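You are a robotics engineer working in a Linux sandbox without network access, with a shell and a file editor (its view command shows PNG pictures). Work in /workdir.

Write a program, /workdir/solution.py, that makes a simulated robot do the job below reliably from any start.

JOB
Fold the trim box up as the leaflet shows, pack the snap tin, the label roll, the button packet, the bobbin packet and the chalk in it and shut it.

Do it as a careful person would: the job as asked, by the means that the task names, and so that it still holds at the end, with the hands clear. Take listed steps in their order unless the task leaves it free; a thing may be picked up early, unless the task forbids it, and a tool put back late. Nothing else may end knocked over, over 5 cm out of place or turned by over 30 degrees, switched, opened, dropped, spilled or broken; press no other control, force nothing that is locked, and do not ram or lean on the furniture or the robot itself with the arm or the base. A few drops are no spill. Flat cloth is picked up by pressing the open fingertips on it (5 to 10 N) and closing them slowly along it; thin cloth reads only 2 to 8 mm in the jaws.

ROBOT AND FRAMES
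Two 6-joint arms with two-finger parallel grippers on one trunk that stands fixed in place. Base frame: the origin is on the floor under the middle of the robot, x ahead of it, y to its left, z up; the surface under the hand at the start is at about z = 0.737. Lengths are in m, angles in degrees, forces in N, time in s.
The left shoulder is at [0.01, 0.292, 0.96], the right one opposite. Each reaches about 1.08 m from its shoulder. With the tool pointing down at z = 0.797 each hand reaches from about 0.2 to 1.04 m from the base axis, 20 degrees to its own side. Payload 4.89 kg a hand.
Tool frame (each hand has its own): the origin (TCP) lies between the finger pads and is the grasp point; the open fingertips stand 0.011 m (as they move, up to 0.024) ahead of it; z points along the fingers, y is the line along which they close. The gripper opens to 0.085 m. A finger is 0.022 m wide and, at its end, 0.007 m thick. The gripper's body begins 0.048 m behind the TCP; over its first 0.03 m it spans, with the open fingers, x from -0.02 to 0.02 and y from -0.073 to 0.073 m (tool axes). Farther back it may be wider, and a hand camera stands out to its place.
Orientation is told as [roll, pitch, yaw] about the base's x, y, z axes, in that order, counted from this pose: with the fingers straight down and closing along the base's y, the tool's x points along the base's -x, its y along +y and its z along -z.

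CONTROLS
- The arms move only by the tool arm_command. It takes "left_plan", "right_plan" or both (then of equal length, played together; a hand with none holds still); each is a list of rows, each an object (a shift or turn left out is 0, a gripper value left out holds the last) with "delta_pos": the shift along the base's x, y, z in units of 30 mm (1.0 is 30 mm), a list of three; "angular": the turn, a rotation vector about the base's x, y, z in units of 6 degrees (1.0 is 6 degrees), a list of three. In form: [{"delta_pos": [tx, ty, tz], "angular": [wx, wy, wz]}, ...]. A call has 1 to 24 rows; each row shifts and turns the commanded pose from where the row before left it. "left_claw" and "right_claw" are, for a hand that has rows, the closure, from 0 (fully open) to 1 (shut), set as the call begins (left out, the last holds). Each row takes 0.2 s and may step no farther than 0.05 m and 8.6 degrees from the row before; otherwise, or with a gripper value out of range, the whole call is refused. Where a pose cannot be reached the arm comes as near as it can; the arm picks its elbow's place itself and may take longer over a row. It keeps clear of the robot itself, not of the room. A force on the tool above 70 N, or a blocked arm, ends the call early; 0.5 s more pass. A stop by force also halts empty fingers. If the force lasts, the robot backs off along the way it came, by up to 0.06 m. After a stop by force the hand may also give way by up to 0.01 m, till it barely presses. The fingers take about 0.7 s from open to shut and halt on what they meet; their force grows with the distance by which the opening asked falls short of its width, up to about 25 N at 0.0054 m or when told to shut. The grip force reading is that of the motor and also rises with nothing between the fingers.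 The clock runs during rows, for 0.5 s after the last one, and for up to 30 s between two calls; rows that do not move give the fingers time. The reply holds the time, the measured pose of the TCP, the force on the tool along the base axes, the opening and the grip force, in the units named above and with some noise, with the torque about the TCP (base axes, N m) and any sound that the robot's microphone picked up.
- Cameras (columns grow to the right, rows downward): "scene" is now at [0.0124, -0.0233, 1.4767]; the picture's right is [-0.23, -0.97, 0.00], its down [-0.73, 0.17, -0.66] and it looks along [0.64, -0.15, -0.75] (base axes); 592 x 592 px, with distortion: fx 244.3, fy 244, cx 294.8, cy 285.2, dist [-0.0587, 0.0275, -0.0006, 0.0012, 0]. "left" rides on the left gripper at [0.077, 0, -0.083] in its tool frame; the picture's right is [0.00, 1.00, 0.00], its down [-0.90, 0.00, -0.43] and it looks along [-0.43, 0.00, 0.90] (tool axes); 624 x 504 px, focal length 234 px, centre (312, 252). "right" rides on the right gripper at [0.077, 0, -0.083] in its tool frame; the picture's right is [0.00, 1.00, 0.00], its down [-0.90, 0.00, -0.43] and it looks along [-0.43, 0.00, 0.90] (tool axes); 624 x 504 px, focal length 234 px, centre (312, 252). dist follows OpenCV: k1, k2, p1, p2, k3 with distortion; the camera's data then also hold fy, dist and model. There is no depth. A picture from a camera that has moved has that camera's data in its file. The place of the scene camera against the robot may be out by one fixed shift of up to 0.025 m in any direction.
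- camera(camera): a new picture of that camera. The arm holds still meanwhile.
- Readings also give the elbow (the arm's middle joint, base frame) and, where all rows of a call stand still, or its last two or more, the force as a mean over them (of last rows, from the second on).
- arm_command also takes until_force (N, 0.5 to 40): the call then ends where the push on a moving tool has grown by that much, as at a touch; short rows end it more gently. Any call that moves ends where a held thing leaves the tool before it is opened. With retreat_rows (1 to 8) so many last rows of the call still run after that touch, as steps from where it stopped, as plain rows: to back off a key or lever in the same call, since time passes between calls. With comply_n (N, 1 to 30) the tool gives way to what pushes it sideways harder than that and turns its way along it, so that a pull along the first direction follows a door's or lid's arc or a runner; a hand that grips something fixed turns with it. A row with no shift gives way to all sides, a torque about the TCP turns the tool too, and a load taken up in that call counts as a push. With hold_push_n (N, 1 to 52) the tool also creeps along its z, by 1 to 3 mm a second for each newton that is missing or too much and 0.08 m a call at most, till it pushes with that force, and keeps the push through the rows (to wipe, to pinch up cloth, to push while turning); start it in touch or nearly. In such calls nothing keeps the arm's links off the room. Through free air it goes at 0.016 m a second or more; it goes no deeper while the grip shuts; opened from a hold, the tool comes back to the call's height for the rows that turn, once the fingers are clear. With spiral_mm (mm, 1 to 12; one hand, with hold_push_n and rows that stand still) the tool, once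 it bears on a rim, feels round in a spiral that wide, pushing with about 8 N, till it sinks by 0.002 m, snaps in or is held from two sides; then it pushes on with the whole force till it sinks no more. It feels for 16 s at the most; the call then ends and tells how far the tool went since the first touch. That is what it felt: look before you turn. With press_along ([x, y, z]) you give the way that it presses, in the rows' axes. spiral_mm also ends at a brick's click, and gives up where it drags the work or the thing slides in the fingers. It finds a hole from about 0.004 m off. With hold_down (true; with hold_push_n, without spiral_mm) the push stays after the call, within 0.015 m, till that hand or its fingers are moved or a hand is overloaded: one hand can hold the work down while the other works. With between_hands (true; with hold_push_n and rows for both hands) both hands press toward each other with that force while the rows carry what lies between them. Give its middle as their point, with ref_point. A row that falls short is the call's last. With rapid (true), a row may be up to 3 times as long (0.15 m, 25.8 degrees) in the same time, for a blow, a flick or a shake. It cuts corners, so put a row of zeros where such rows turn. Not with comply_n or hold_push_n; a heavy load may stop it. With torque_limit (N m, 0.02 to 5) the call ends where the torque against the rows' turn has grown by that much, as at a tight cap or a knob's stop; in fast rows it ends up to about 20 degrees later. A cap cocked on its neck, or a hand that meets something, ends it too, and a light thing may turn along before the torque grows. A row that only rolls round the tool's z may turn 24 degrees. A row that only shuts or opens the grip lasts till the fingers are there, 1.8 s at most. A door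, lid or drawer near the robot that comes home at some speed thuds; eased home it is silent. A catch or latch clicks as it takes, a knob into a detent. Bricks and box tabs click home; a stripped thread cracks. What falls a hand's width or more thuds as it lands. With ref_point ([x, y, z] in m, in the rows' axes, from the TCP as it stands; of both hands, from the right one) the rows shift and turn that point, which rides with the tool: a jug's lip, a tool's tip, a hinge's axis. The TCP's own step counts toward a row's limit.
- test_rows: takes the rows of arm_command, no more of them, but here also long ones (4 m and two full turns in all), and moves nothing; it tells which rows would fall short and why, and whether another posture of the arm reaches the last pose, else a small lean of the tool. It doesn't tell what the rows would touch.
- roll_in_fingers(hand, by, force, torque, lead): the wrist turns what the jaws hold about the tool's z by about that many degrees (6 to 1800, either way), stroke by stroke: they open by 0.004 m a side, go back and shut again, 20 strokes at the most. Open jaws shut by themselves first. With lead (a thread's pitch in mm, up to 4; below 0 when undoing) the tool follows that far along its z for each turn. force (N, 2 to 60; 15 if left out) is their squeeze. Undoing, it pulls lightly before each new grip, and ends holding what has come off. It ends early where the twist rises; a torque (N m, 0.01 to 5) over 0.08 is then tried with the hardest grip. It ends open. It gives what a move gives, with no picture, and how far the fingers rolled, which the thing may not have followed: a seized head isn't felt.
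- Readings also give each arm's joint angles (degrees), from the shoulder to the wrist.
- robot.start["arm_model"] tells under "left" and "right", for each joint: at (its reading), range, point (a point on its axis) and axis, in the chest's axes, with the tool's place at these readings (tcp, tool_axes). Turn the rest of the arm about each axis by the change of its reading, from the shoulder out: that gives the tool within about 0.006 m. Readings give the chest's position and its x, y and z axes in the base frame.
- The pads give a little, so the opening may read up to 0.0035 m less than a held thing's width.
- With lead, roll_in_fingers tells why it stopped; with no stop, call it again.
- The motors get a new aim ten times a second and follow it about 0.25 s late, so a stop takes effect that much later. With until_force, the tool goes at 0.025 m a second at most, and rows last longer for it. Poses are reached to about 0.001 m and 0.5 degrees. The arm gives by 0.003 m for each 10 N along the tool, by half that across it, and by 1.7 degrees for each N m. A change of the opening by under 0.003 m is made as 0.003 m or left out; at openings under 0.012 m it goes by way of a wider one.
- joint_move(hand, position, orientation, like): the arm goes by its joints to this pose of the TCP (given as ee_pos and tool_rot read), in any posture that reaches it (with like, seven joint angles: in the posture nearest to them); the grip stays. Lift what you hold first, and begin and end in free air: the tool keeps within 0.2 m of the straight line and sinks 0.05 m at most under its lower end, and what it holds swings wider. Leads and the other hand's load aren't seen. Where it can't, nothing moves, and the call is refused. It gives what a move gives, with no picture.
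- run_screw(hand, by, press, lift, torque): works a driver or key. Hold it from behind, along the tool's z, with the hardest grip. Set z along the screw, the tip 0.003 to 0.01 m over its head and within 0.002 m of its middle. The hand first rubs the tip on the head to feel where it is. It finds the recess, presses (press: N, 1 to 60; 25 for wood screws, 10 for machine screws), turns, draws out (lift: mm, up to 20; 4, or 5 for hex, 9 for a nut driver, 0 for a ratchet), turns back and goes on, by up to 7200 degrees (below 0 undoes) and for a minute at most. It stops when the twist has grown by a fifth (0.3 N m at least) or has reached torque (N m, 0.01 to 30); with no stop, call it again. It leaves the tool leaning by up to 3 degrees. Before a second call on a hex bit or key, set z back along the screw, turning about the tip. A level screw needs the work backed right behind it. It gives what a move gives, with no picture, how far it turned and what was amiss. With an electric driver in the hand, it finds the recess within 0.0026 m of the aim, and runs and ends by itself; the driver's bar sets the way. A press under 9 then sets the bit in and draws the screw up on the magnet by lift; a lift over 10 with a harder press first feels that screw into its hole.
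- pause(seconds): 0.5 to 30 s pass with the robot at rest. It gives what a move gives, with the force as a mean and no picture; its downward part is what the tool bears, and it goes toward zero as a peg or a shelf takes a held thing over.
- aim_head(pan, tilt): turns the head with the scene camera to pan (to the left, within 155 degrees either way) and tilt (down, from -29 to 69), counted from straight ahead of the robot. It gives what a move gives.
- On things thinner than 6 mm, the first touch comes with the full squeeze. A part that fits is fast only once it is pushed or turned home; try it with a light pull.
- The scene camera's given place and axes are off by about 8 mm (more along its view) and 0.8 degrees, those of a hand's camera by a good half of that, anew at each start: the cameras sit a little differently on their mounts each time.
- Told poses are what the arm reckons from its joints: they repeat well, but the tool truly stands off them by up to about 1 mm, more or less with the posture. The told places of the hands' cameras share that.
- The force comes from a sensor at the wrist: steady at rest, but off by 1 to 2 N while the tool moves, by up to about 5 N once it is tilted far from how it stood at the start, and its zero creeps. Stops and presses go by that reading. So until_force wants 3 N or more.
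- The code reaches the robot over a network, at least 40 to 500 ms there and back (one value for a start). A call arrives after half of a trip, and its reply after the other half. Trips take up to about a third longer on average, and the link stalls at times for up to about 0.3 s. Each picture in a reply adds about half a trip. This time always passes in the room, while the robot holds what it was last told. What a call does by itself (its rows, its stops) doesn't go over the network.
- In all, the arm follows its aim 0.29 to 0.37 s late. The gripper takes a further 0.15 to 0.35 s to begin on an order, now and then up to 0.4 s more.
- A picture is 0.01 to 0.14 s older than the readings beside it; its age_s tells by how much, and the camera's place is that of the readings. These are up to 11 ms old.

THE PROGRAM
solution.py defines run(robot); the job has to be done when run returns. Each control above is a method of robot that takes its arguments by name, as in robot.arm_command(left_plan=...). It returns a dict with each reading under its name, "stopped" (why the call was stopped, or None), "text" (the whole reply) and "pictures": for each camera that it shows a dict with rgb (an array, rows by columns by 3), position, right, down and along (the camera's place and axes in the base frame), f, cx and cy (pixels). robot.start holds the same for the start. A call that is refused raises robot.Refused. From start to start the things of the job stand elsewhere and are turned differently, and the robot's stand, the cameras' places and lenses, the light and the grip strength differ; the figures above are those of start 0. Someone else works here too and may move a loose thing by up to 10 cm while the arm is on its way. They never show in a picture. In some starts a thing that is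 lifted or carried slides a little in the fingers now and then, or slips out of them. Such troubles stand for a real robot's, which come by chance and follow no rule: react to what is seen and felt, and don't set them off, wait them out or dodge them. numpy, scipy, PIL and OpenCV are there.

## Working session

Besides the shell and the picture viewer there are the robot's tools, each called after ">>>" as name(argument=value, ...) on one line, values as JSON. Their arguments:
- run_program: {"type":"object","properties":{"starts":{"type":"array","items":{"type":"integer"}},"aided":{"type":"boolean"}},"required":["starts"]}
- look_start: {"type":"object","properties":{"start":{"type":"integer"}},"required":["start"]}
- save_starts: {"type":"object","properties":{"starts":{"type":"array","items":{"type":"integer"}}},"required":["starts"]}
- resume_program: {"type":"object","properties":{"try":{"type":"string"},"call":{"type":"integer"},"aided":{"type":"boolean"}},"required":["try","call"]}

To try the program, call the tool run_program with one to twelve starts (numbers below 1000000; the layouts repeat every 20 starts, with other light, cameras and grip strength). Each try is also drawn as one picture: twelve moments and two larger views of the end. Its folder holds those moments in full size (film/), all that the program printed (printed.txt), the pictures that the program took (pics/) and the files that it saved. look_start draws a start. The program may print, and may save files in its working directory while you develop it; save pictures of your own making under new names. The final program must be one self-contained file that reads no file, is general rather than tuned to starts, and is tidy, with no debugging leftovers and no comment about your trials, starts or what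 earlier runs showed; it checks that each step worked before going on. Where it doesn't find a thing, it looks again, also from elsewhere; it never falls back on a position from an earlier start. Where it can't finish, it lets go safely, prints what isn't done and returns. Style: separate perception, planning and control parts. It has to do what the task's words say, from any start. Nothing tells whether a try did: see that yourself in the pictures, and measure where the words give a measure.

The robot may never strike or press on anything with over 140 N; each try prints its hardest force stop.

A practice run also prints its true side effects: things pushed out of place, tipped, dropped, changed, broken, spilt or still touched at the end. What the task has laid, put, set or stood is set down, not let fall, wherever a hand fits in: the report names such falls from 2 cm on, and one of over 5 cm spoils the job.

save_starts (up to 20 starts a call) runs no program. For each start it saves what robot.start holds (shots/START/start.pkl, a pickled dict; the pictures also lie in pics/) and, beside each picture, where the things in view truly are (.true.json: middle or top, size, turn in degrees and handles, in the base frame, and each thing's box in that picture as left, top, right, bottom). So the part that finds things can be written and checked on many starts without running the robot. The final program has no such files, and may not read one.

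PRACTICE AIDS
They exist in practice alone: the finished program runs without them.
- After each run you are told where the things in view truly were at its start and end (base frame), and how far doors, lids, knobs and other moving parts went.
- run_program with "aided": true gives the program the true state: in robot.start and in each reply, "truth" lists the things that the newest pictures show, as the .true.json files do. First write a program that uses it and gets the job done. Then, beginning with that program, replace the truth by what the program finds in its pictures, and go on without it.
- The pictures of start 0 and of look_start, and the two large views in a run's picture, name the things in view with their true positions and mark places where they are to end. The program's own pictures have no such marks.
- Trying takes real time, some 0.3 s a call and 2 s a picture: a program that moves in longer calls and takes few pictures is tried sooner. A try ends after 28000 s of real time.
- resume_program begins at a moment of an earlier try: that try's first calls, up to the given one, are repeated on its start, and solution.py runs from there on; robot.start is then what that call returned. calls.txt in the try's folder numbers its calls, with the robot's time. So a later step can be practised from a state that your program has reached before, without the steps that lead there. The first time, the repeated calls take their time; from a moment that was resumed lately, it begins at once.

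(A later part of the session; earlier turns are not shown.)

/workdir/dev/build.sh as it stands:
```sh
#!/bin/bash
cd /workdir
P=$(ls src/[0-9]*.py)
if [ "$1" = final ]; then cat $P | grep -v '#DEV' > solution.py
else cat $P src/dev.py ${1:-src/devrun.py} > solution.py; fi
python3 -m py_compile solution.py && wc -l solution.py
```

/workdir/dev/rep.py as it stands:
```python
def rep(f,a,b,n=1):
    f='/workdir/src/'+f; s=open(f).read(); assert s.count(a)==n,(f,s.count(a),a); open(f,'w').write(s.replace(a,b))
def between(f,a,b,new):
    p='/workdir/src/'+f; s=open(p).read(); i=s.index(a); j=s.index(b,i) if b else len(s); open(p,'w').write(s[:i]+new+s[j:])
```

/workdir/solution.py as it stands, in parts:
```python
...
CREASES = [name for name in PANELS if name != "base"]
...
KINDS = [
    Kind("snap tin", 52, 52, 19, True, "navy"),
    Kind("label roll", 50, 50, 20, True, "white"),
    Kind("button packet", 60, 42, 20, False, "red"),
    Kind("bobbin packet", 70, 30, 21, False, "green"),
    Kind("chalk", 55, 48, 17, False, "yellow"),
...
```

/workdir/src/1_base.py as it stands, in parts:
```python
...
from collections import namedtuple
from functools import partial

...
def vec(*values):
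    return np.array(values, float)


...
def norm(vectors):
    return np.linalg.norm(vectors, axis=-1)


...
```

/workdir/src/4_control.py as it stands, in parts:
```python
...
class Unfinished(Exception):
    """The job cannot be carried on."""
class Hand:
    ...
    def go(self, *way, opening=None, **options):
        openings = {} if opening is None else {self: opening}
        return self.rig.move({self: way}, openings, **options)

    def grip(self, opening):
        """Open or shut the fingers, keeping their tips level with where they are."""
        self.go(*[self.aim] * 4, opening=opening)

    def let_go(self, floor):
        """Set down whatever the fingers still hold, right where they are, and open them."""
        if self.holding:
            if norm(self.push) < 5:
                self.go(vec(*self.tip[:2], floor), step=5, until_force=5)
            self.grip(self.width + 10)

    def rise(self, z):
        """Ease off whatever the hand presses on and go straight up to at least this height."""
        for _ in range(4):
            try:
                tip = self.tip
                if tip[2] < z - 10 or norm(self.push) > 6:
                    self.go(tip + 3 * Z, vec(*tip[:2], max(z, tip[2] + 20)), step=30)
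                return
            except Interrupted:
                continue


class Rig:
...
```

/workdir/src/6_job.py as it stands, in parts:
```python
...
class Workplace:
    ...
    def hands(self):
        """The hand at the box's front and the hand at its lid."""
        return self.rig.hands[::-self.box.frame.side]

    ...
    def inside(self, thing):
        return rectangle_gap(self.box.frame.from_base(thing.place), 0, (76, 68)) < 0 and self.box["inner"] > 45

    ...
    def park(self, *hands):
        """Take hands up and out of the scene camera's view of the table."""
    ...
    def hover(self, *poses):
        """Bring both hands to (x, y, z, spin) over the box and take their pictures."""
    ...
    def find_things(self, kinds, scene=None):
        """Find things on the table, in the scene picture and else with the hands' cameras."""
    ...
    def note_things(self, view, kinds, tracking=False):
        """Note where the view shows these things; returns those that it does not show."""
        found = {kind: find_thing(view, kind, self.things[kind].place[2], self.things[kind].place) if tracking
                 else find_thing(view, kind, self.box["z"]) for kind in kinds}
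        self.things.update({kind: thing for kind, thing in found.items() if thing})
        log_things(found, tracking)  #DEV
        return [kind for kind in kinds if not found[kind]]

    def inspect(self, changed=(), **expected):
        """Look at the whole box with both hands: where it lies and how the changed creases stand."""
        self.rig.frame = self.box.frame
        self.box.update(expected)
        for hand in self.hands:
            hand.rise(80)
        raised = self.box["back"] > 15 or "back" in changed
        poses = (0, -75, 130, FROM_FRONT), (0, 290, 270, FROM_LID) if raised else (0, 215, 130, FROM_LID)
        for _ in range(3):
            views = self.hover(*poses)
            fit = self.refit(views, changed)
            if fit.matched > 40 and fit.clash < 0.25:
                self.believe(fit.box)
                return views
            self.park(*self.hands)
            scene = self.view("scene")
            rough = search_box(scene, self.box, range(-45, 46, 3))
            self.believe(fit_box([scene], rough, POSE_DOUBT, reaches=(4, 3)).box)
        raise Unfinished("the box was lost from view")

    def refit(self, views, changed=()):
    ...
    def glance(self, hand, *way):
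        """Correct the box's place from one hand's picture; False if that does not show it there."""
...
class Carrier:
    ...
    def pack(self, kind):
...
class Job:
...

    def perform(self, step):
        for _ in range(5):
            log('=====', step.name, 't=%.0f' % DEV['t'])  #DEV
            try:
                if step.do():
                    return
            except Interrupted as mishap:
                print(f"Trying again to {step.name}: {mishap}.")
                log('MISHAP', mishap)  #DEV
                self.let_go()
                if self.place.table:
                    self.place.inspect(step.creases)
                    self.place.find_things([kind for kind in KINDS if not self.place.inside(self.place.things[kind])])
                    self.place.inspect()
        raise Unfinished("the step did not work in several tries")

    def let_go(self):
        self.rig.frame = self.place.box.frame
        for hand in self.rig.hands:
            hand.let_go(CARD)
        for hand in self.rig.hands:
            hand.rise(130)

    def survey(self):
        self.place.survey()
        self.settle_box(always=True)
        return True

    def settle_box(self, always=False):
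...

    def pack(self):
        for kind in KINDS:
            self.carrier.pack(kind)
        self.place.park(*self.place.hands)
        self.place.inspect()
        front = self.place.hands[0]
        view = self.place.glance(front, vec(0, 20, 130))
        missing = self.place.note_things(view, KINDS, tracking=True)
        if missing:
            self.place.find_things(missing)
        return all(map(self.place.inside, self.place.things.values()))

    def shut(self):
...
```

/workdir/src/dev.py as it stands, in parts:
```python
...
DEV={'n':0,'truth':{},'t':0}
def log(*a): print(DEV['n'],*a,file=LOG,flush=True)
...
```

```bash
cd /workdir && cat > /tmp/e.py <<'E'
exec(open('/workdir/dev/rep.py').read())
between('6_job.py','    def perform(self, step):','    def let_go(self):','''    def perform(self, step):
        upset = False
        for _ in range(6):
            log('=====', step.name, 't=%.0f' % DEV['t'])  #DEV
            try:
                if upset:
                    self.recover(step)
                    upset = False
                if step.do():
                    return
            except Interrupted as mishap:
                print(f"Trying again to {step.name}: {mishap}.")
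                log('MISHAP', mishap)  #DEV
                upset = True
        raise Unfinished("the step did not work in several tries")

    def recover(self, step):
        """After a mishap, let go and look again at the box and at the things that are not in it."""
        place = self.place
        self.let_go()
        if place.table:
            place.inspect(step.creases)
            loose = [kind for kind, thing in place.things.items() if not place.inside(thing)]
            if loose:
                place.find_things(loose)
                place.inspect()

''')
rep('6_job.py','''        self.place.park(*self.place.hands)
        self.place.inspect()
        front = self.place.hands[0]
        view = self.place.glance(front, vec(0, 20, 130))
        missing = self.place.note_things(view, KINDS, tracking=True)
        if missing:
            self.place.find_things(missing)
        return all(map(self.place.inside, self.place.things.values()))
''','''        place.park(*place.hands)
        scene = place.view("scene")
        place.inspect()
        hidden = place.note_things(place.glance(place.hands[0], vec(0, 20, 130)), KINDS, tracking=True)
        # What shows neither in the box nor on the table lies under another thing, where it was put.
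        place.note_things(scene, hidden)
        return all(map(place.inside, place.things.values()))
''')
rep('6_job.py','''    def pack(self):
        for kind in KINDS:''','''    def pack(self):
        place = self.place
        for kind in KINDS:''')
rep('6_job.py','''        for _ in range(3):
            views = self.hover(*poses)
            fit = self.refit(views, changed)''','''        for doubted in (changed, changed, [name for name in CREASES if name not in self.locked]):
            views = self.hover(*poses)
            fit = self.refit(views, doubted)''')
rep('4_control.py','''            if norm(self.push) < 5:
                self.go(vec(*self.tip[:2], floor), step=5, until_force=5)
            self.grip(self.width + 10)
''','''            with suppress(Interrupted):
                if norm(self.push) < 5:
                    self.go(vec(*self.tip[:2], floor), step=5, until_force=5)
            with suppress(Interrupted):
                self.grip(self.width + 10)
''')
rep('4_control.py','''            try:
                tip = self.tip
                if tip[2] < z - 10 or norm(self.push) > 6:
                    self.go(tip + 3 * Z, vec(*tip[:2], max(z, tip[2] + 20)), step=30)
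                return
            except Interrupted:
                continue
''','''            with suppress(Interrupted):
                tip = self.tip
                if tip[2] < z - 10 or norm(self.push) > 6:
                    self.go(tip + 3 * Z, vec(*tip[:2], max(z, tip[2] + 20)), step=30)
                return
''')
rep('1_base.py','from functools','from contextlib import suppress\nfrom functools')
E
python3 /tmp/e.py; cat dev/rep.py; sed -n '/def perform/,/def survey/p' src/6_job.py; dev/build.sh
```

```text
def rep(f,a,b,n=1):
    f='/workdir/src/'+f; s=open(f).read(); assert s.count(a)==n,(f,s.count(a),a); open(f,'w').write(s.replace(a,b))
def between(f,a,b,new):
    p='/workdir/src/'+f; s=open(p).read(); i=s.index(a); j=s.index(b,i) if b else len(s); open(p,'w').write(s[:i]+new+s[j:])
    def perform(self, step):
        upset = False
        for _ in range(6):
            log('=====', step.name, 't=%.0f' % DEV['t'])  #DEV
            try:
                if upset:
                    self.recover(step)
                    upset = False
                if step.do():
                    return
            except Interrupted as mishap:
                print(f"Trying again to {step.name}: {mishap}.")
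                log('MISHAP', mishap)  #DEV
                upset = True
        raise Unfinished("the step did not work in several tries")

    def recover(self, step):
        """After a mishap, let go and look again at the box and at the things that are not in it."""
        place = self.place
        self.let_go()
        if place.table:
            place.inspect(step.creases)
            loose = [kind for kind, thing in place.things.items() if not place.inside(thing)]
            if loose:
                place.find_things(loose)
                place.inspect()

    def let_go(self):
        self.rig.frame = self.place.box.frame
        for hand in self.rig.hands:
            hand.let_go(CARD)
        for hand in self.rig.hands:
            hand.rise(130)

    def survey(self):
1967 solution.py
```

>>> run_program(starts=[140,141,142,143,144,145,146,147,148,149,150,151], aided=true)

```text
start 140: the program ran to its end; ended at 818 s after 476 calls; force stops 0; side effects: none; picture: runs/055_start140/film.png
truly, at the start (base frame, m): trim box middle [0.723, -0.139, 0.741], turned -12.0 degrees; snap tin middle [0.541, -0.258, 0.749], turned 96.0 degrees; trim box inside top [0.723, -0.137, 0.743], turned -12.0 degrees; label roll middle [0.608, 0.227, 0.75], turned 0.0 degrees; button packet middle [0.541, -0.415, 0.75], turned 133.0 degrees; bobbin packet middle [0.622, -0.541, 0.75], turned 12.0 degrees; chalk middle [0.88, 0.251, 0.748], turned 30.0 degrees; trim box inner wall middle [0.688, -0.3, 0.741], turned to 0.0 degrees (shut 90.0, open 0.0); trim box left front ear middle [0.586, -0.225, 0.741], turned to -0.0 degrees (shut 90.0, open 0.0); trim box wall top middle [0.694, -0.274, 0.741], turned to -0.0 degrees (shut 90.0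, open 0.0); trim box front wall middle [0.7, -0.247, 0.741], turned to -0.0 degrees (shut 90.0, open 0.0); trim box left lid wing middle [0.666, 0.098, 0.741], turned to 0.0 degrees (shut 90.0, open 0.0); trim box left back ear middle [0.633, -0.007, 0.741], turned to 0.0 degrees (shut 90.0, open 0.0); trim box lid middle [0.768, 0.073, 0.741], turned to 0.0 degrees (shut 90.0, open 0.0); trim box lid flap middle [0.789, 0.171, 0.741], turned to 0.0 degrees (shut 90.0, open 0.0); trim box right front ear middle [0.812, -0.273, 0.741], turned to -0.0 degrees (shut 90.0, open 0.0)
truly, at the end (base frame, m): 
truly, parts that move: trim box inner wall turns from 90 (shut) to 0 (open) degrees: 0 at the start, -1.1 to 108.9 on the way, 87.9 at the end; trim box left front ear turns from 90 (shut) to 0 (open) degrees: -0 at the start, -51.3 to 148.7 on the way, 89.6 at the end; trim box wall top turns from 90 (shut) to 0 (open) degrees: -0 at the start, -0.1 to 98.8 on the way, 91.3 at the end; trim box front wall turns from 90 (shut) to 0 (open) degrees: -0 at the start, -0 to 90.7 on the way, 89.4 at the end; trim box left lid wing turns from 90 (shut) to 0 (open) degrees: 0 at the start, 0 to 156.8 on the way, 93.4 at the end; trim box left back ear turns from 90 (shut) to 0 (open) degrees: 0 at the start, -51.3 to 155.1 on the way, 89.4 at the end; trim box lid turns from 90 (shut) to 0 (open) degrees: 0 at the start, -0.1 to 93 on the way, 93 at the end; trim box lid flap turns from 90 (shut) to 0 (open) degrees: 0 at the start, 0 to 112.8 on the way, 86.6 at the end
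Trying again: the snap tin is not in the fingers.
The box is folded, packed and shut.

start 141: the program ran to its end; ended at 1262 s after 594 calls; force stops 0; side effects: none; picture: runs/055_start141/film.png
truly, at the start (base frame, m): trim box middle [0.811, -0.01, 0.742], turned 6.0 degrees; snap tin middle [0.792, -0.304, 0.75], turned -26.0 degrees; trim box inside top [0.811, -0.008, 0.743], turned 6.0 degrees; label roll middle [0.883, 0.436, 0.75], turned -41.0 degrees; button packet middle [0.896, -0.273, 0.75], turned 79.0 degrees; bobbin packet middle [0.99, -0.317, 0.751], turned -125.0 degrees; chalk middle [0.935, 0.34, 0.749], turned 171.0 degrees; trim box left lid wing middle [0.685, 0.198, 0.742], turned to 0.0 degrees (shut 90.0, open 0.0); trim box left back ear middle [0.685, 0.088, 0.742], turned to 0.0 degrees (shut 90.0, open 0.0); trim box left front ear middle [0.707, -0.133, 0.742], turned to -0.0 degrees (shut 90.0, open 0.0); trim box inner wall middle [0.827, -0.174, 0.742], turned to 0.0 degrees (shut 90.0, open 0.0); trim box left side middle [0.696, -0.021, 0.742], turned to 0.0 degrees (shut 90.0, open 0.0); trim box wall top middle [0.825, -0.147, 0.742], turned to -0.0 degrees (shut 90.0, open 0.0); trim box lid middle [0.79, 0.205, 0.742], turned to 0.0 degrees (shut 90.0, open 0.0); trim box front wall middle [0.822, -0.12, 0.742], turned to -0.0 degrees (shut 90.0, open 0.0); trim box back wall middle [0.8, 0.1, 0.742], turned to -0.0 degrees (shut 90.0, open 0.0)
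truly, at the end (base frame, m): trim box middle [0.746, 0.003, 0.742], turned 0.0 degrees; snap tin middle [0.743, 0.054, 0.753], turned 44.0 degrees; trim box inside top [0.746, 0.004, 0.743], turned 0.0 degrees; label roll middle [0.692, 0.026, 0.753], turned -34.0 degrees; button packet middle [0.711, -0.038, 0.753], turned 89.0 degrees; bobbin packet middle [0.79, 0.01, 0.754], turned 180.0 degrees; chalk middle [0.781, -0.04, 0.752], turned 90.0 degrees
truly, parts that move: trim box left lid wing turns from 90 (shut) to 0 (open) degrees: 0 at the start, 0 to 158.1 on the way, 93.5 at the end; trim box left back ear turns from 90 (shut) to 0 (open) degrees: 0 at the start, -48.1 to 157.2 on the way, 89.4 at the end; trim box left front ear turns from 90 (shut) to 0 (open) degrees: -0 at the start, -48.1 to 150.8 on the way, 89.6 at the end; trim box inner wall turns from 90 (shut) to 0 (open) degrees: 0 at the start, -1.4 to 108.9 on the way, 88.1 at the end; trim box left side turns from 90 (shut) to 0 (open) degrees: 0 at the start, 0 to 151.5 on the way, 90.6 at the end; trim box wall top turns from 90 (shut) to 0 (open) degrees: -0 at the start, -0.1 to 98.8 on the way, 91 at the end; trim box lid turns from 90 (shut) to 0 (open) degrees: 0 at the start, 0 to 91.8 on the way, 68.5 at the end; trim box front wall turns from 90 (shut) to 0 (open) degrees: -0 at the start, -0 to 90.6 on the way, 89.4 at the end
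Trying again: the button packet is not in the fingers.
Stopped: the step did not work in several tries. Not done: shut the lid.

start 142: the program ran to its end; ended at 945 s after 439 calls; force stops 0; side effects: none; picture: runs/055_start142/film.png
truly, at the start (base frame, m): trim box middle [0.584, -0.109, 0.749], turned -20.0 degrees; snap tin middle [0.495, -0.381, 0.757], turned 94.0 degrees; trim box inside top [0.584, -0.107, 0.751], turned -20.0 degrees; label roll middle [0.668, 0.364, 0.758], turned -176.0 degrees; button packet middle [0.407, -0.339, 0.758], turned -57.0 degrees; bobbin packet middle [0.788, -0.352, 0.758], turned -9.0 degrees; chalk middle [0.895, 0.278, 0.756], turned 126.0 degrees; trim box lid flap middle [0.692, 0.189, 0.749], turned to 0.0 degrees (shut 90.0, open 0.0); trim box left lid wing middle [0.559, 0.133, 0.749], turned to 0.0 degrees (shut 90.0, open 0.0); trim box lid middle [0.657, 0.095, 0.749], turned to 0.0 degrees (shut 90.0, open 0.0); trim box right front ear middle [0.654, -0.254, 0.749], turned to -0.0 degrees (shut 90.0, open 0.0); trim box left back ear middle [0.513, 0.034, 0.749], turned to 0.0 degrees (shut 90.0, open 0.0); trim box inner wall middle [0.527, -0.264, 0.749], turned to 0.0 degrees (shut 90.0, open 0.0); trim box right lid wing middle [0.758, 0.062, 0.749], turned to 0.0 degrees (shut 90.0, open 0.0); trim box back wall middle [0.621, -0.005, 0.749], turned to -0.0 degrees (shut 90.0, open 0.0); trim box wall top middle [0.537, -0.239, 0.749], turned to -0.0 degrees (shut 90.0, open 0.0)
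truly, at the end (base frame, m): 
truly, parts that move: trim box lid flap turns from 90 (shut) to 0 (open) degrees: 0 at the start, 0 to 116.8 on the way, 86.9 at the end; trim box left lid wing turns from 90 (shut) to 0 (open) degrees: 0 at the start, 0 to 156.5 on the way, 93.4 at the end; trim box lid turns from 90 (shut) to 0 (open) degrees: 0 at the start, -0.4 to 92.6 on the way, 92.6 at the end; trim box right front ear turns from 90 (shut) to 0 (open) degrees: -0 at the start, -37.7 to 147.4 on the way, 89.6 at the end; trim box left back ear turns from 90 (shut) to 0 (open) degrees: 0 at the start, -52.8 to 155.4 on the way, 89.4 at the end; trim box inner wall turns from 90 (shut) to 0 (open) degrees: 0 at the start, -1 to 108.7 on the way, 88.2 at the end; trim box right lid wing turns from 90 (shut) to 0 (open) degrees: 0 at the start, 0 to 159.9 on the way, 95.4 at the end; trim box back wall turns from 90 (shut) to 0 (open) degrees: -0 at the start, -0.1 to 90.6 on the way, 87.4 at the end
The box is folded, packed and shut.

start 143: the program ran to its end; ended at 970 s after 463 calls; force stops 0; side effects: none; picture: runs/055_start143/film.png
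truly, at the start (base frame, m): trim box middle [0.746, 0.084, 0.751], turned 16.0 degrees; snap tin middle [0.662, -0.219, 0.759], turned -177.0 degrees; trim box inside top [0.745, 0.086, 0.753], turned 16.0 degrees; label roll middle [0.99, 0.493, 0.76], turned 82.0 degrees; button packet middle [0.737, -0.271, 0.76], turned -180.0 degrees; bobbin packet middle [0.884, -0.197, 0.76], turned -143.0 degrees; chalk middle [0.773, 0.522, 0.758], turned -161.0 degrees; trim box left front ear middle [0.666, -0.056, 0.751], turned to -0.0 degrees (shut 90.0, open 0.0); trim box lid flap middle [0.656, 0.389, 0.751], turned to 0.0 degrees (shut 90.0, open 0.0); trim box lid middle [0.685, 0.292, 0.751], turned to 0.0 degrees (shut 90.0, open 0.0); trim box left lid wing middle [0.583, 0.265, 0.751], turned to 0.0 degrees (shut 90.0, open 0.0); trim box right lid wing middle [0.785, 0.324, 0.751], turned to 0.0 degrees (shut 90.0, open 0.0); trim box back wall middle [0.714, 0.19, 0.751], turned to -0.0 degrees (shut 90.0, open 0.0); trim box inner wall middle [0.792, -0.074, 0.751], turned to 0.0 degrees (shut 90.0, open 0.0); trim box wall top middle [0.784, -0.048, 0.751], turned to -0.0 degrees (shut 90.0, open 0.0); trim box left back ear middle [0.604, 0.157, 0.751], turned to 0.0 degrees (shut 90.0, open 0.0)
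truly, at the end (base frame, m): 
truly, parts that move: trim box left front ear turns from 90 (shut) to 0 (open) degrees: -0 at the start, -58 to 149.2 on the way, 89.6 at the end; trim box lid flap turns from 90 (shut) to 0 (open) degrees: 0 at the start, 0 to 116.3 on the way, 86.9 at the end; trim box lid turns from 90 (shut) to 0 (open) degrees: 0 at the start, 0 to 92.8 on the way, 92.8 at the end; trim box left lid wing turns from 90 (shut) to 0 (open) degrees: 0 at the start, 0 to 158.1 on the way, 94.3 at the end; trim box right lid wing turns from 90 (shut) to 0 (open) degrees: 0 at the start, 0 to 158.1 on the way, 94.3 at the end; trim box back wall turns from 90 (shut) to 0 (open) degrees: -0 at the start, -0.1 to 90.6 on the way, 87.7 at the end; trim box inner wall turns from 90 (shut) to 0 (open) degrees: 0 at the start, -0.9 to 108.7 on the way, 88.5 at the end; trim box wall top turns from 90 (shut) to 0 (open) degrees: -0 at the start, -0.1 to 98.8 on the way, 90.6 at the end
Trying again: the label roll is not where it was set down.
The box is folded, packed and shut.

start 144: the program ran to its end; ended at 812 s after 453 calls; force stops 0; side effects: none; picture: runs/055_start144/film.png
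truly, at the start (base frame, m): trim box middle [0.799, -0.03, 0.736], turned 21.0 degrees; snap tin middle [0.858, -0.3, 0.744], turned 144.0 degrees; trim box inside top [0.798, -0.028, 0.737], turned 21.0 degrees; label roll middle [0.913, 0.305, 0.744], turned 174.0 degrees; button packet middle [0.645, -0.339, 0.744], turned -87.0 degrees; bobbin packet middle [0.696, -0.429, 0.745], turned 174.0 degrees; chalk middle [0.918, 0.427, 0.743], turned 164.0 degrees; trim box left lid wing middle [0.622, 0.137, 0.736], turned to 0.0 degrees (shut 90.0, open 0.0); trim box left front ear middle [0.732, -0.176, 0.736], turned to -0.0 degrees (shut 90.0, open 0.0); trim box left back ear middle [0.652, 0.032, 0.736], turned to 0.0 degrees (shut 90.0, open 0.0); trim box lid middle [0.721, 0.172, 0.736], turned to 0.0 degrees (shut 90.0, open 0.0); trim box lid flap middle [0.685, 0.266, 0.736], turned to 0.0 degrees (shut 90.0, open 0.0); trim box left side middle [0.691, -0.071, 0.736], turned to 0.0 degrees (shut 90.0, open 0.0); trim box back wall middle [0.759, 0.074, 0.736], turned to -0.0 degrees (shut 90.0, open 0.0); trim box wall top middle [0.849, -0.159, 0.736], turned to -0.0 degrees (shut 90.0, open 0.0); trim box inner wall middle [0.858, -0.184, 0.736], turned to 0.0 degrees (shut 90.0, open 0.0)
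truly, at the end (base frame, m): 
truly, parts that move: trim box left lid wing turns from 90 (shut) to 0 (open) degrees: 0 at the start, 0 to 156.7 on the way, 93.4 at the end; trim box left front ear turns from 90 (shut) to 0 (open) degrees: -0 at the start, -51.5 to 148.7 on the way, 89.6 at the end; trim box left back ear turns from 90 (shut) to 0 (open) degrees: 0 at the start, -51.5 to 156.8 on the way, 89.4 at the end; trim box lid turns from 90 (shut) to 0 (open) degrees: 0 at the start, 0 to 92.9 on the way, 92.9 at the end; trim box lid flap turns from 90 (shut) to 0 (open) degrees: 0 at the start, 0 to 117.1 on the way, 86.7 at the end; trim box left side turns from 90 (shut) to 0 (open) degrees: 0 at the start, 0 to 152.5 on the way, 89.3 at the end; trim box back wall turns from 90 (shut) to 0 (open) degrees: -0 at the start, -0.1 to 90.6 on the way, 87.4 at the end; trim box wall top turns from 90 (shut) to 0 (open) degrees: -0 at the start, -0.1 to 98.8 on the way, 91.2 at the end
Trying again: the snap tin is not in the fingers.
The box is folded, packed and shut.

start 145: the program ran to its end; ended at 863 s after 478 calls; force stops 0; side effects: none; picture: runs/055_start145/film.png
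truly, at the start (base frame, m): trim box middle [0.683, 0.009, 0.741], turned 9.0 degrees; snap tin middle [0.654, -0.256, 0.749], turned 71.0 degrees; trim box inside top [0.683, 0.011, 0.742], turned 9.0 degrees; label roll middle [0.554, 0.38, 0.749], turned 65.0 degrees; button packet middle [0.548, -0.209, 0.749], turned 149.0 degrees; bobbin packet middle [0.834, -0.306, 0.75], turned 7.0 degrees; chalk middle [0.791, 0.458, 0.748], turned 22.0 degrees; trim box inner wall middle [0.71, -0.154, 0.741], turned to 0.0 degrees (shut 90.0, open 0.0); trim box wall top middle [0.706, -0.127, 0.741], turned to -0.0 degrees (shut 90.0, open 0.0); trim box front wall middle [0.701, -0.1, 0.741], turned to -0.0 degrees (shut 90.0, open 0.0); trim box left front ear middle [0.587, -0.121, 0.741], turned to -0.0 degrees (shut 90.0, open 0.0); trim box left lid wing middle [0.542, 0.208, 0.741], turned to 0.0 degrees (shut 90.0, open 0.0); trim box right front ear middle [0.815, -0.083, 0.741], turned to -0.0 degrees (shut 90.0, open 0.0); trim box lid middle [0.647, 0.222, 0.741], turned to 0.0 degrees (shut 90.0, open 0.0); trim box left back ear middle [0.551, 0.099, 0.741], turned to 0.0 degrees (shut 90.0, open 0.0); trim box lid flap middle [0.63, 0.322, 0.741], turned to 0.0 degrees (shut 90.0, open 0.0)
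truly, at the end (base frame, m): 
truly, parts that move: trim box inner wall turns from 90 (shut) to 0 (open) degrees: 0 at the start, -1.4 to 109.2 on the way, 88.4 at the end; trim box wall top turns from 90 (shut) to 0 (open) degrees: -0 at the start, -0.1 to 99 on the way, 90.8 at the end; trim box front wall turns from 90 (shut) to 0 (open) degrees: -0 at the start, -0 to 90.9 on the way, 89.4 at the end; trim box left front ear turns from 90 (shut) to 0 (open) degrees: -0 at the start, -47.3 to 148 on the way, 89.6 at the end; trim box left lid wing turns from 90 (shut) to 0 (open) degrees: 0 at the start, 0 to 155.6 on the way, 92.8 at the end; trim box right front ear turns from 90 (shut) to 0 (open) degrees: -0 at the start, -37.5 to 148.7 on the way, 89.6 at the end; trim box lid turns from 90 (shut) to 0 (open) degrees: 0 at the start, 0 to 92.8 on the way, 92.8 at the end; trim box left back ear turns from 90 (shut) to 0 (open) degrees: 0 at the start, -47.3 to 156.6 on the way, 89.4 at the end
Trying again: the chalk is not in the fingers.
The box is folded, packed and shut.

start 146: the program ran to its end; ended at 875 s after 465 calls; force stops 0; side effects: none; picture: runs/055_start146/film.png
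truly, at the start (base frame, m): trim box middle [0.706, 0.001, 0.734], turned -20.0 degrees; snap tin middle [0.784, -0.383, 0.742], turned 98.0 degrees; trim box inside top [0.707, 0.003, 0.735], turned -20.0 degrees; label roll middle [0.569, 0.175, 0.742], turned -135.0 degrees; button packet middle [0.552, -0.216, 0.742], turned 33.0 degrees; bobbin packet middle [0.678, -0.284, 0.743], turned -47.0 degrees; chalk middle [0.755, 0.407, 0.741], turned 5.0 degrees; trim box left back ear middle [0.635, 0.144, 0.734], turned to 0.0 degrees (shut 90.0, open 0.0); trim box left lid wing middle [0.682, 0.243, 0.734], turned to 0.0 degrees (shut 90.0, open 0.0); trim box inner wall middle [0.649, -0.154, 0.734], turned to 0.0 degrees (shut 90.0, open 0.0); trim box left side middle [0.597, 0.041, 0.734], turned to 0.0 degrees (shut 90.0, open 0.0); trim box wall top middle [0.659, -0.129, 0.734], turned to -0.0 degrees (shut 90.0, open 0.0); trim box lid middle [0.78, 0.204, 0.734], turned to 0.0 degrees (shut 90.0, open 0.0); trim box right front ear middle [0.776, -0.144, 0.734], turned to -0.0 degrees (shut 90.0, open 0.0); trim box back wall middle [0.744, 0.105, 0.734], turned to -0.0 degrees (shut 90.0, open 0.0); trim box front wall middle [0.668, -0.103, 0.734], turned to -0.0 degrees (shut 90.0, open 0.0)
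truly, at the end (base frame, m): 
truly, parts that move: trim box left back ear turns from 90 (shut) to 0 (open) degrees: 0 at the start, -51.7 to 157 on the way, 89.4 at the end; trim box left lid wing turns from 90 (shut) to 0 (open) degrees: 0 at the start, 0 to 156.8 on the way, 93.5 at the end; trim box inner wall turns from 90 (shut) to 0 (open) degrees: 0 at the start, -1 to 108.4 on the way, 88 at the end; trim box left side turns from 90 (shut) to 0 (open) degrees: 0 at the start, 0 to 152.6 on the way, 89.4 at the end; trim box wall top turns from 90 (shut) to 0 (open) degrees: -0 at the start, -0.1 to 99 on the way, 91.2 at the end; trim box lid turns from 90 (shut) to 0 (open) degrees: 0 at the start, 0 to 93.4 on the way, 93.4 at the end; trim box right front ear turns from 90 (shut) to 0 (open) degrees: -0 at the start, -35.9 to 147 on the way, 89.6 at the end; trim box back wall turns from 90 (shut) to 0 (open) degrees: -0 at the start, -0.1 to 90.6 on the way, 87.6 at the end
The box is folded, packed and shut.

start 147: the program ran to its end; ended at 813 s after 465 calls; force stops 0; side effects: none; picture: runs/055_start147/film.png
truly, at the start (base frame, m): trim box middle [0.639, 0.173, 0.742], turned -155.0 degrees; snap tin middle [0.958, -0.143, 0.75], turned -52.0 degrees; trim box inside top [0.64, 0.171, 0.744], turned -155.0 degrees; label roll middle [0.519, 0.434, 0.751], turned -126.0 degrees; button packet middle [0.873, -0.2, 0.751], turned 67.0 degrees; bobbin packet middle [0.735, -0.333, 0.751], turned -171.0 degrees; chalk middle [0.658, 0.47, 0.749], turned 10.0 degrees; trim box right lid wing middle [0.634, -0.071, 0.742], turned to 0.0 degrees (shut 90.0, open 0.0); trim box inner wall middle [0.57, 0.323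, 0.742], turned to 0.0 degrees (shut 90.0, open 0.0); trim box wall top middle [0.582, 0.298, 0.742], turned to -0.0 degrees (shut 90.0, open 0.0); trim box lid flap middle [0.771, -0.116, 0.742], turned to 0.0 degrees (shut 90.0, open 0.0); trim box front wall middle [0.593, 0.273, 0.742], turned to -0.0 degrees (shut 90.0, open 0.0); trim box right front ear middle [0.487, 0.227, 0.742], turned to -0.0 degrees (shut 90.0, open 0.0); trim box lid middle [0.729, -0.024, 0.742], turned to 0.0 degrees (shut 90.0, open 0.0); trim box left front ear middle [0.697, 0.323, 0.742], turned to -0.0 degrees (shut 90.0, open 0.0); trim box right back ear middle [0.58, 0.024, 0.742], turned to 0.0 degrees (shut 90.0, open 0.0)
truly, at the end (base frame, m): 
truly, parts that move: trim box right lid wing turns from 90 (shut) to 0 (open) degrees: 0 at the start, 0 to 155.2 on the way, 92.3 at the end; trim box inner wall turns from 90 (shut) to 0 (open) degrees: 0 at the start, -1.1 to 108.8 on the way, 88.4 at the end; trim box wall top turns from 90 (shut) to 0 (open) degrees: -0 at the start, -0.1 to 98.1 on the way, 90.8 at the end; trim box lid flap turns from 90 (shut) to 0 (open) degrees: 0 at the start, 0 to 115.7 on the way, 86.5 at the end; trim box front wall turns from 90 (shut) to 0 (open) degrees: -0 at the start, -0 to 89.9 on the way, 89.4 at the end; trim box right front ear turns from 90 (shut) to 0 (open) degrees: -0 at the start, -48.5 to 148.7 on the way, 89.6 at the end; trim box lid turns from 90 (shut) to 0 (open) degrees: 0 at the start, 0 to 93.1 on the way, 93.1 at the end; trim box left front ear turns from 90 (shut) to 0 (open) degrees: -0 at the start, -42.4 to 148.2 on the way, 89.6 at the end
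The box is folded, packed and shut.

start 148: the program ran to its end; ended at 794 s after 438 calls; force stops 0; side effects: none; picture: runs/055_start148/film.png
truly, at the start (base frame, m): trim box middle [0.692, -0.073, 0.75], turned 12.0 degrees; snap tin middle [0.877, -0.319, 0.758], turned 24.0 degrees; trim box inside top [0.692, -0.071, 0.751], turned 12.0 degrees; label roll middle [0.726, 0.37, 0.758], turned -150.0 degrees; button packet middle [0.761, -0.325, 0.758], turned 36.0 degrees; bobbin packet middle [0.668, -0.472, 0.759], turned 52.0 degrees; chalk middle [0.86, 0.203, 0.757], turned -155.0 degrees; trim box left front ear middle [0.602, -0.207, 0.75], turned to -0.0 degrees (shut 90.0, open 0.0); trim box inner wall middle [0.726, -0.235, 0.75], turned to 0.0 degrees (shut 90.0, open 0.0); trim box wall top middle [0.72, -0.208, 0.75], turned to -0.0 degrees (shut 90.0, open 0.0); trim box front wall middle [0.715, -0.181, 0.75], turned to -0.0 degrees (shut 90.0, open 0.0); trim box left side middle [0.579, -0.096, 0.75], turned to 0.0 degrees (shut 90.0, open 0.0); trim box left lid wing middle [0.544, 0.12, 0.75], turned to 0.0 degrees (shut 90.0, open 0.0); trim box lid middle [0.648, 0.139, 0.75], turned to 0.0 degrees (shut 90.0, open 0.0); trim box lid flap middle [0.628, 0.238, 0.75], turned to 0.0 degrees (shut 90.0, open 0.0); trim box left back ear middle [0.557, 0.011, 0.75], turned to 0.0 degrees (shut 90.0, open 0.0)
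truly, at the end (base frame, m): 
truly, parts that move: trim box left front ear turns from 90 (shut) to 0 (open) degrees: -0 at the start, -49.5 to 147.7 on the way, 89.6 at the end; trim box inner wall turns from 90 (shut) to 0 (open) degrees: 0 at the start, -1 to 108.9 on the way, 87.9 at the end; trim box wall top turns from 90 (shut) to 0 (open) degrees: -0 at the start, -0.1 to 98.4 on the way, 91.2 at the end; trim box front wall turns from 90 (shut) to 0 (open) degrees: -0 at the start, -0 to 89.9 on the way, 89.4 at the end; trim box left side turns from 90 (shut) to 0 (open) degrees: 0 at the start, 0 to 151.9 on the way, 89.3 at the end; trim box left lid wing turns from 90 (shut) to 0 (open) degrees: 0 at the start, 0 to 156.8 on the way, 93.3 at the end; trim box lid turns from 90 (shut) to 0 (open) degrees: 0 at the start, -0.4 to 93.2 on the way, 93.2 at the end; trim box lid flap turns from 90 (shut) to 0 (open) degrees: 0 at the start, 0 to 117.2 on the way, 86.4 at the end
The box is folded, packed and shut.

start 149: the program ran to its end; ended at 780 s after 422 calls; force stops 0; side effects: none; picture: runs/055_start149/film.png
truly, at the start (base frame, m): trim box middle [0.76, -0.044, 0.74], turned -23.0 degrees; snap tin middle [0.695, -0.342, 0.748], turned 14.0 degrees; trim box inside top [0.76, -0.042, 0.741], turned -23.0 degrees; label roll middle [0.649, 0.434, 0.748], turned 56.0 degrees; button packet middle [0.785, -0.443, 0.748], turned 78.0 degrees; bobbin packet middle [0.897, -0.372, 0.749], turned -93.0 degrees; chalk middle [0.661, 0.306, 0.747], turned 22.0 degrees; trim box left back ear middle [0.696, 0.103, 0.74], turned to 0.0 degrees (shut 90.0, open 0.0); trim box left lid wing middle [0.748, 0.199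, 0.74], turned to 0.0 degrees (shut 90.0, open 0.0); trim box left side middle [0.653, 0.001, 0.74], turned to 0.0 degrees (shut 90.0, open 0.0); trim box back wall middle [0.803, 0.058, 0.74], turned to -0.0 degrees (shut 90.0, open 0.0); trim box lid middle [0.844, 0.155, 0.74], turned to 0.0 degrees (shut 90.0, open 0.0); trim box left front ear middle [0.609, -0.102, 0.74], turned to -0.0 degrees (shut 90.0, open 0.0); trim box inner wall middle [0.695, -0.196, 0.74], turned to 0.0 degrees (shut 90.0, open 0.0); trim box wall top middle [0.706, -0.171, 0.74], turned to -0.0 degrees (shut 90.0, open 0.0); trim box front wall middle [0.716, -0.146, 0.74], turned to -0.0 degrees (shut 90.0, open 0.0)
truly, at the end (base frame, m): trim box middle [0.746, 0.001, 0.74], turned 0.0 degrees; snap tin middle [0.741, 0.049, 0.751], turned 84.0 degrees; trim box inside top [0.746, 0.002, 0.741], turned 0.0 degrees; label roll middle [0.735, 0.475, 0.748], turned 56.0 degrees; button packet middle [0.785, -0.443, 0.748], turned 78.0 degrees; bobbin packet middle [0.897, -0.372, 0.749], turned -93.0 degrees; chalk middle [0.79, 0.425, 0.747], turned 23.0 degrees
truly, parts that move: trim box left back ear turns from 90 (shut) to 0 (open) degrees: 0 at the start, -51.6 to 154.9 on the way, 85 at the end; trim box left lid wing turns from 90 (shut) to 0 (open) degrees: 0 at the start, 0 to 157.1 on the way, 93.7 at the end; trim box left side turns from 90 (shut) to 0 (open) degrees: 0 at the start, 0 to 152.6 on the way, 89.3 at the end; trim box back wall turns from 90 (shut) to 0 (open) degrees: -0 at the start, -0.1 to 38.4 on the way, 38.4 at the end; trim box lid turns from 90 (shut) to 0 (open) degrees: 0 at the start, 0 to 15.7 on the way, 4.2 at the end; trim box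 left front ear turns from 90 (shut) to 0 (open) degrees: -0 at the start, -51.7 to 148.2 on the way, 89.6 at the end; trim box inner wall turns from 90 (shut) to 0 (open) degrees: 0 at the start, -1 to 108.4 on the way, 87.9 at the end; trim box wall top turns from 90 (shut) to 0 (open) degrees: -0 at the start, -0.1 to 98.9 on the way, 91.2 at the end
Trying again: the label roll is not in the fingers.
Trying again: the label roll is not where it was.
Trying again: the label roll is not where it was.
Trying again: the label roll is not where it was.
Trying again: the label roll is not where it was.
Trying again: the label roll is not where it was.
Trying again: the label roll is not where it was.
Stopped: the label roll could not be packed. Not done: pack the things; shut the lid.

start 150: the program ran to its end; ended at 910 s after 507 calls; force stops 0; side effects: none; picture: runs/055_start150/film.png
truly, at the start (base frame, m): trim box middle [0.623, 0.198, 0.74], turned 174.0 degrees; snap tin middle [0.839, -0.234, 0.748], turned -1.0 degrees; trim box inside top [0.623, 0.196, 0.742], turned 174.0 degrees; label roll middle [0.611, 0.542, 0.749], turned 78.0 degrees; button packet middle [0.762, -0.264, 0.749], turned -56.0 degrees; bobbin packet middle [0.526, -0.207, 0.749], turned 146.0 degrees; chalk middle [0.489, 0.429, 0.747], turned -63.0 degrees; trim box lid flap middle [0.592, -0.118, 0.74], turned to 0.0 degrees (shut 90.0, open 0.0); trim box front wall middle [0.634, 0.308, 0.74], turned to -0.0 degrees (shut 90.0, open 0.0); trim box wall top middle [0.637, 0.335, 0.74], turned to -0.0 degrees (shut 90.0, open 0.0); trim box inner wall middle [0.639, 0.362, 0.74], turned to 0.0 degrees (shut 90.0, open 0.0); trim box right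 front ear middle [0.519, 0.321, 0.74], turned to -0.0 degrees (shut 90.0, open 0.0); trim box left front ear middle [0.749, 0.298, 0.74], turned to -0.0 degrees (shut 90.0, open 0.0); trim box right side middle [0.508, 0.209, 0.74], turned to 0.0 degrees (shut 90.0, open 0.0); trim box right lid wing middle [0.496, -0.01, 0.74], turned to 0.0 degrees (shut 90.0, open 0.0); trim box lid middle [0.602, -0.018, 0.74], turned to 0.0 degrees (shut 90.0, open 0.0)
truly, at the end (base frame, m): 
truly, parts that move: trim box lid flap turns from 90 (shut) to 0 (open) degrees: 0 at the start, 0 to 116.1 on the way, 84.9 at the end; trim box front wall turns from 90 (shut) to 0 (open) degrees: -0 at the start, -0 to 90.6 on the way, 89.4 at the end; trim box wall top turns from 90 (shut) to 0 (open) degrees: -0 at the start, -0.1 to 98.8 on the way, 91 at the end; trim box inner wall turns from 90 (shut) to 0 (open) degrees: 0 at the start, -1 to 108.5 on the way, 88.1 at the end; trim box right front ear turns from 90 (shut) to 0 (open) degrees: -0 at the start, -46.1 to 149.8 on the way, 89.6 at the end; trim box left front ear turns from 90 (shut) to 0 (open) degrees: -0 at the start, -55.3 to 150.5 on the way, 89.6 at the end; trim box right side turns from 90 (shut) to 0 (open) degrees: 0 at the start, 0 to 151 on the way, 89.6 at the end; trim box right lid wing turns from 90 (shut) to 0 (open) degrees: 0 at the start, 0 to 156.3 on the way, 93.1 at the end
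The box is folded, packed and shut.

start 151: the program ran to its end; ended at 807 s after 452 calls; force stops 0; side effects: none; picture: runs/055_start151/film.png
truly, at the start (base frame, m): trim box middle [0.683, 0.035, 0.738], turned 22.0 degrees; snap tin middle [0.593, -0.337, 0.746], turned -8.0 degrees; trim box inside top [0.682, 0.036, 0.739], turned 22.0 degrees; label roll middle [0.874, 0.347, 0.746], turned 80.0 degrees; button packet middle [0.619, -0.246, 0.746], turned 90.0 degrees; bobbin packet middle [0.748, -0.279, 0.747], turned -180.0 degrees; chalk middle [0.655, 0.402, 0.745], turned 120.0 degrees; trim box lid flap middle [0.562, 0.328, 0.738], turned to 0.0 degrees (shut 90.0, open 0.0); trim box lid middle [0.6, 0.235, 0.738], turned to 0.0 degrees (shut 90.0, open 0.0); trim box left front ear middle [0.618, -0.113, 0.738], turned to -0.0 degrees (shut 90.0, open 0.0); trim box right lid wing middle [0.697, 0.278, 0.738], turned to 0.0 degrees (shut 90.0, open 0.0); trim box left lid wing middle [0.501, 0.198, 0.738], turned to 0.0 degrees (shut 90.0, open 0.0); trim box inner wall middle [0.745, -0.118, 0.738], turned to 0.0 degrees (shut 90.0, open 0.0); trim box back wall middle [0.64, 0.137, 0.738], turned to -0.0 degrees (shut 90.0, open 0.0); trim box wall top middle [0.735, -0.093, 0.738], turned to -0.0 degrees (shut 90.0, open 0.0); trim box front wall middle [0.725, -0.068, 0.738], turned to -0.0 degrees (shut 90.0, open 0.0)
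truly, at the end (base frame, m): 
truly, parts that move: trim box lid flap turns from 90 (shut) to 0 (open) degrees: 0 at the start, 0 to 116.5 on the way, 86 at the end; trim box lid turns from 90 (shut) to 0 (open) degrees: 0 at the start, 0 to 93.7 on the way, 93.7 at the end; trim box left front ear turns from 90 (shut) to 0 (open) degrees: -0 at the start, -52.8 to 147.2 on the way, 89.6 at the end; trim box right lid wing turns from 90 (shut) to 0 (open) degrees: 0 at the start, 0 to 156.4 on the way, 93.1 at the end; trim box left lid wing turns from 90 (shut) to 0 (open) degrees: 0 at the start, 0 to 156.1 on the way, 93 at the end; trim box inner wall turns from 90 (shut) to 0 (open) degrees: 0 at the start, -1 to 108.8 on the way, 87.6 at the end; trim box back wall turns from 90 (shut) to 0 (open) degrees: -0 at the start, -0.1 to 90.6 on the way, 87.4 at the end; trim box wall top turns from 90 (shut) to 0 (open) degrees: -0 at the start, -0.1 to 98.8 on the way, 91.5 at the end
The box is folded, packed and shut.
```

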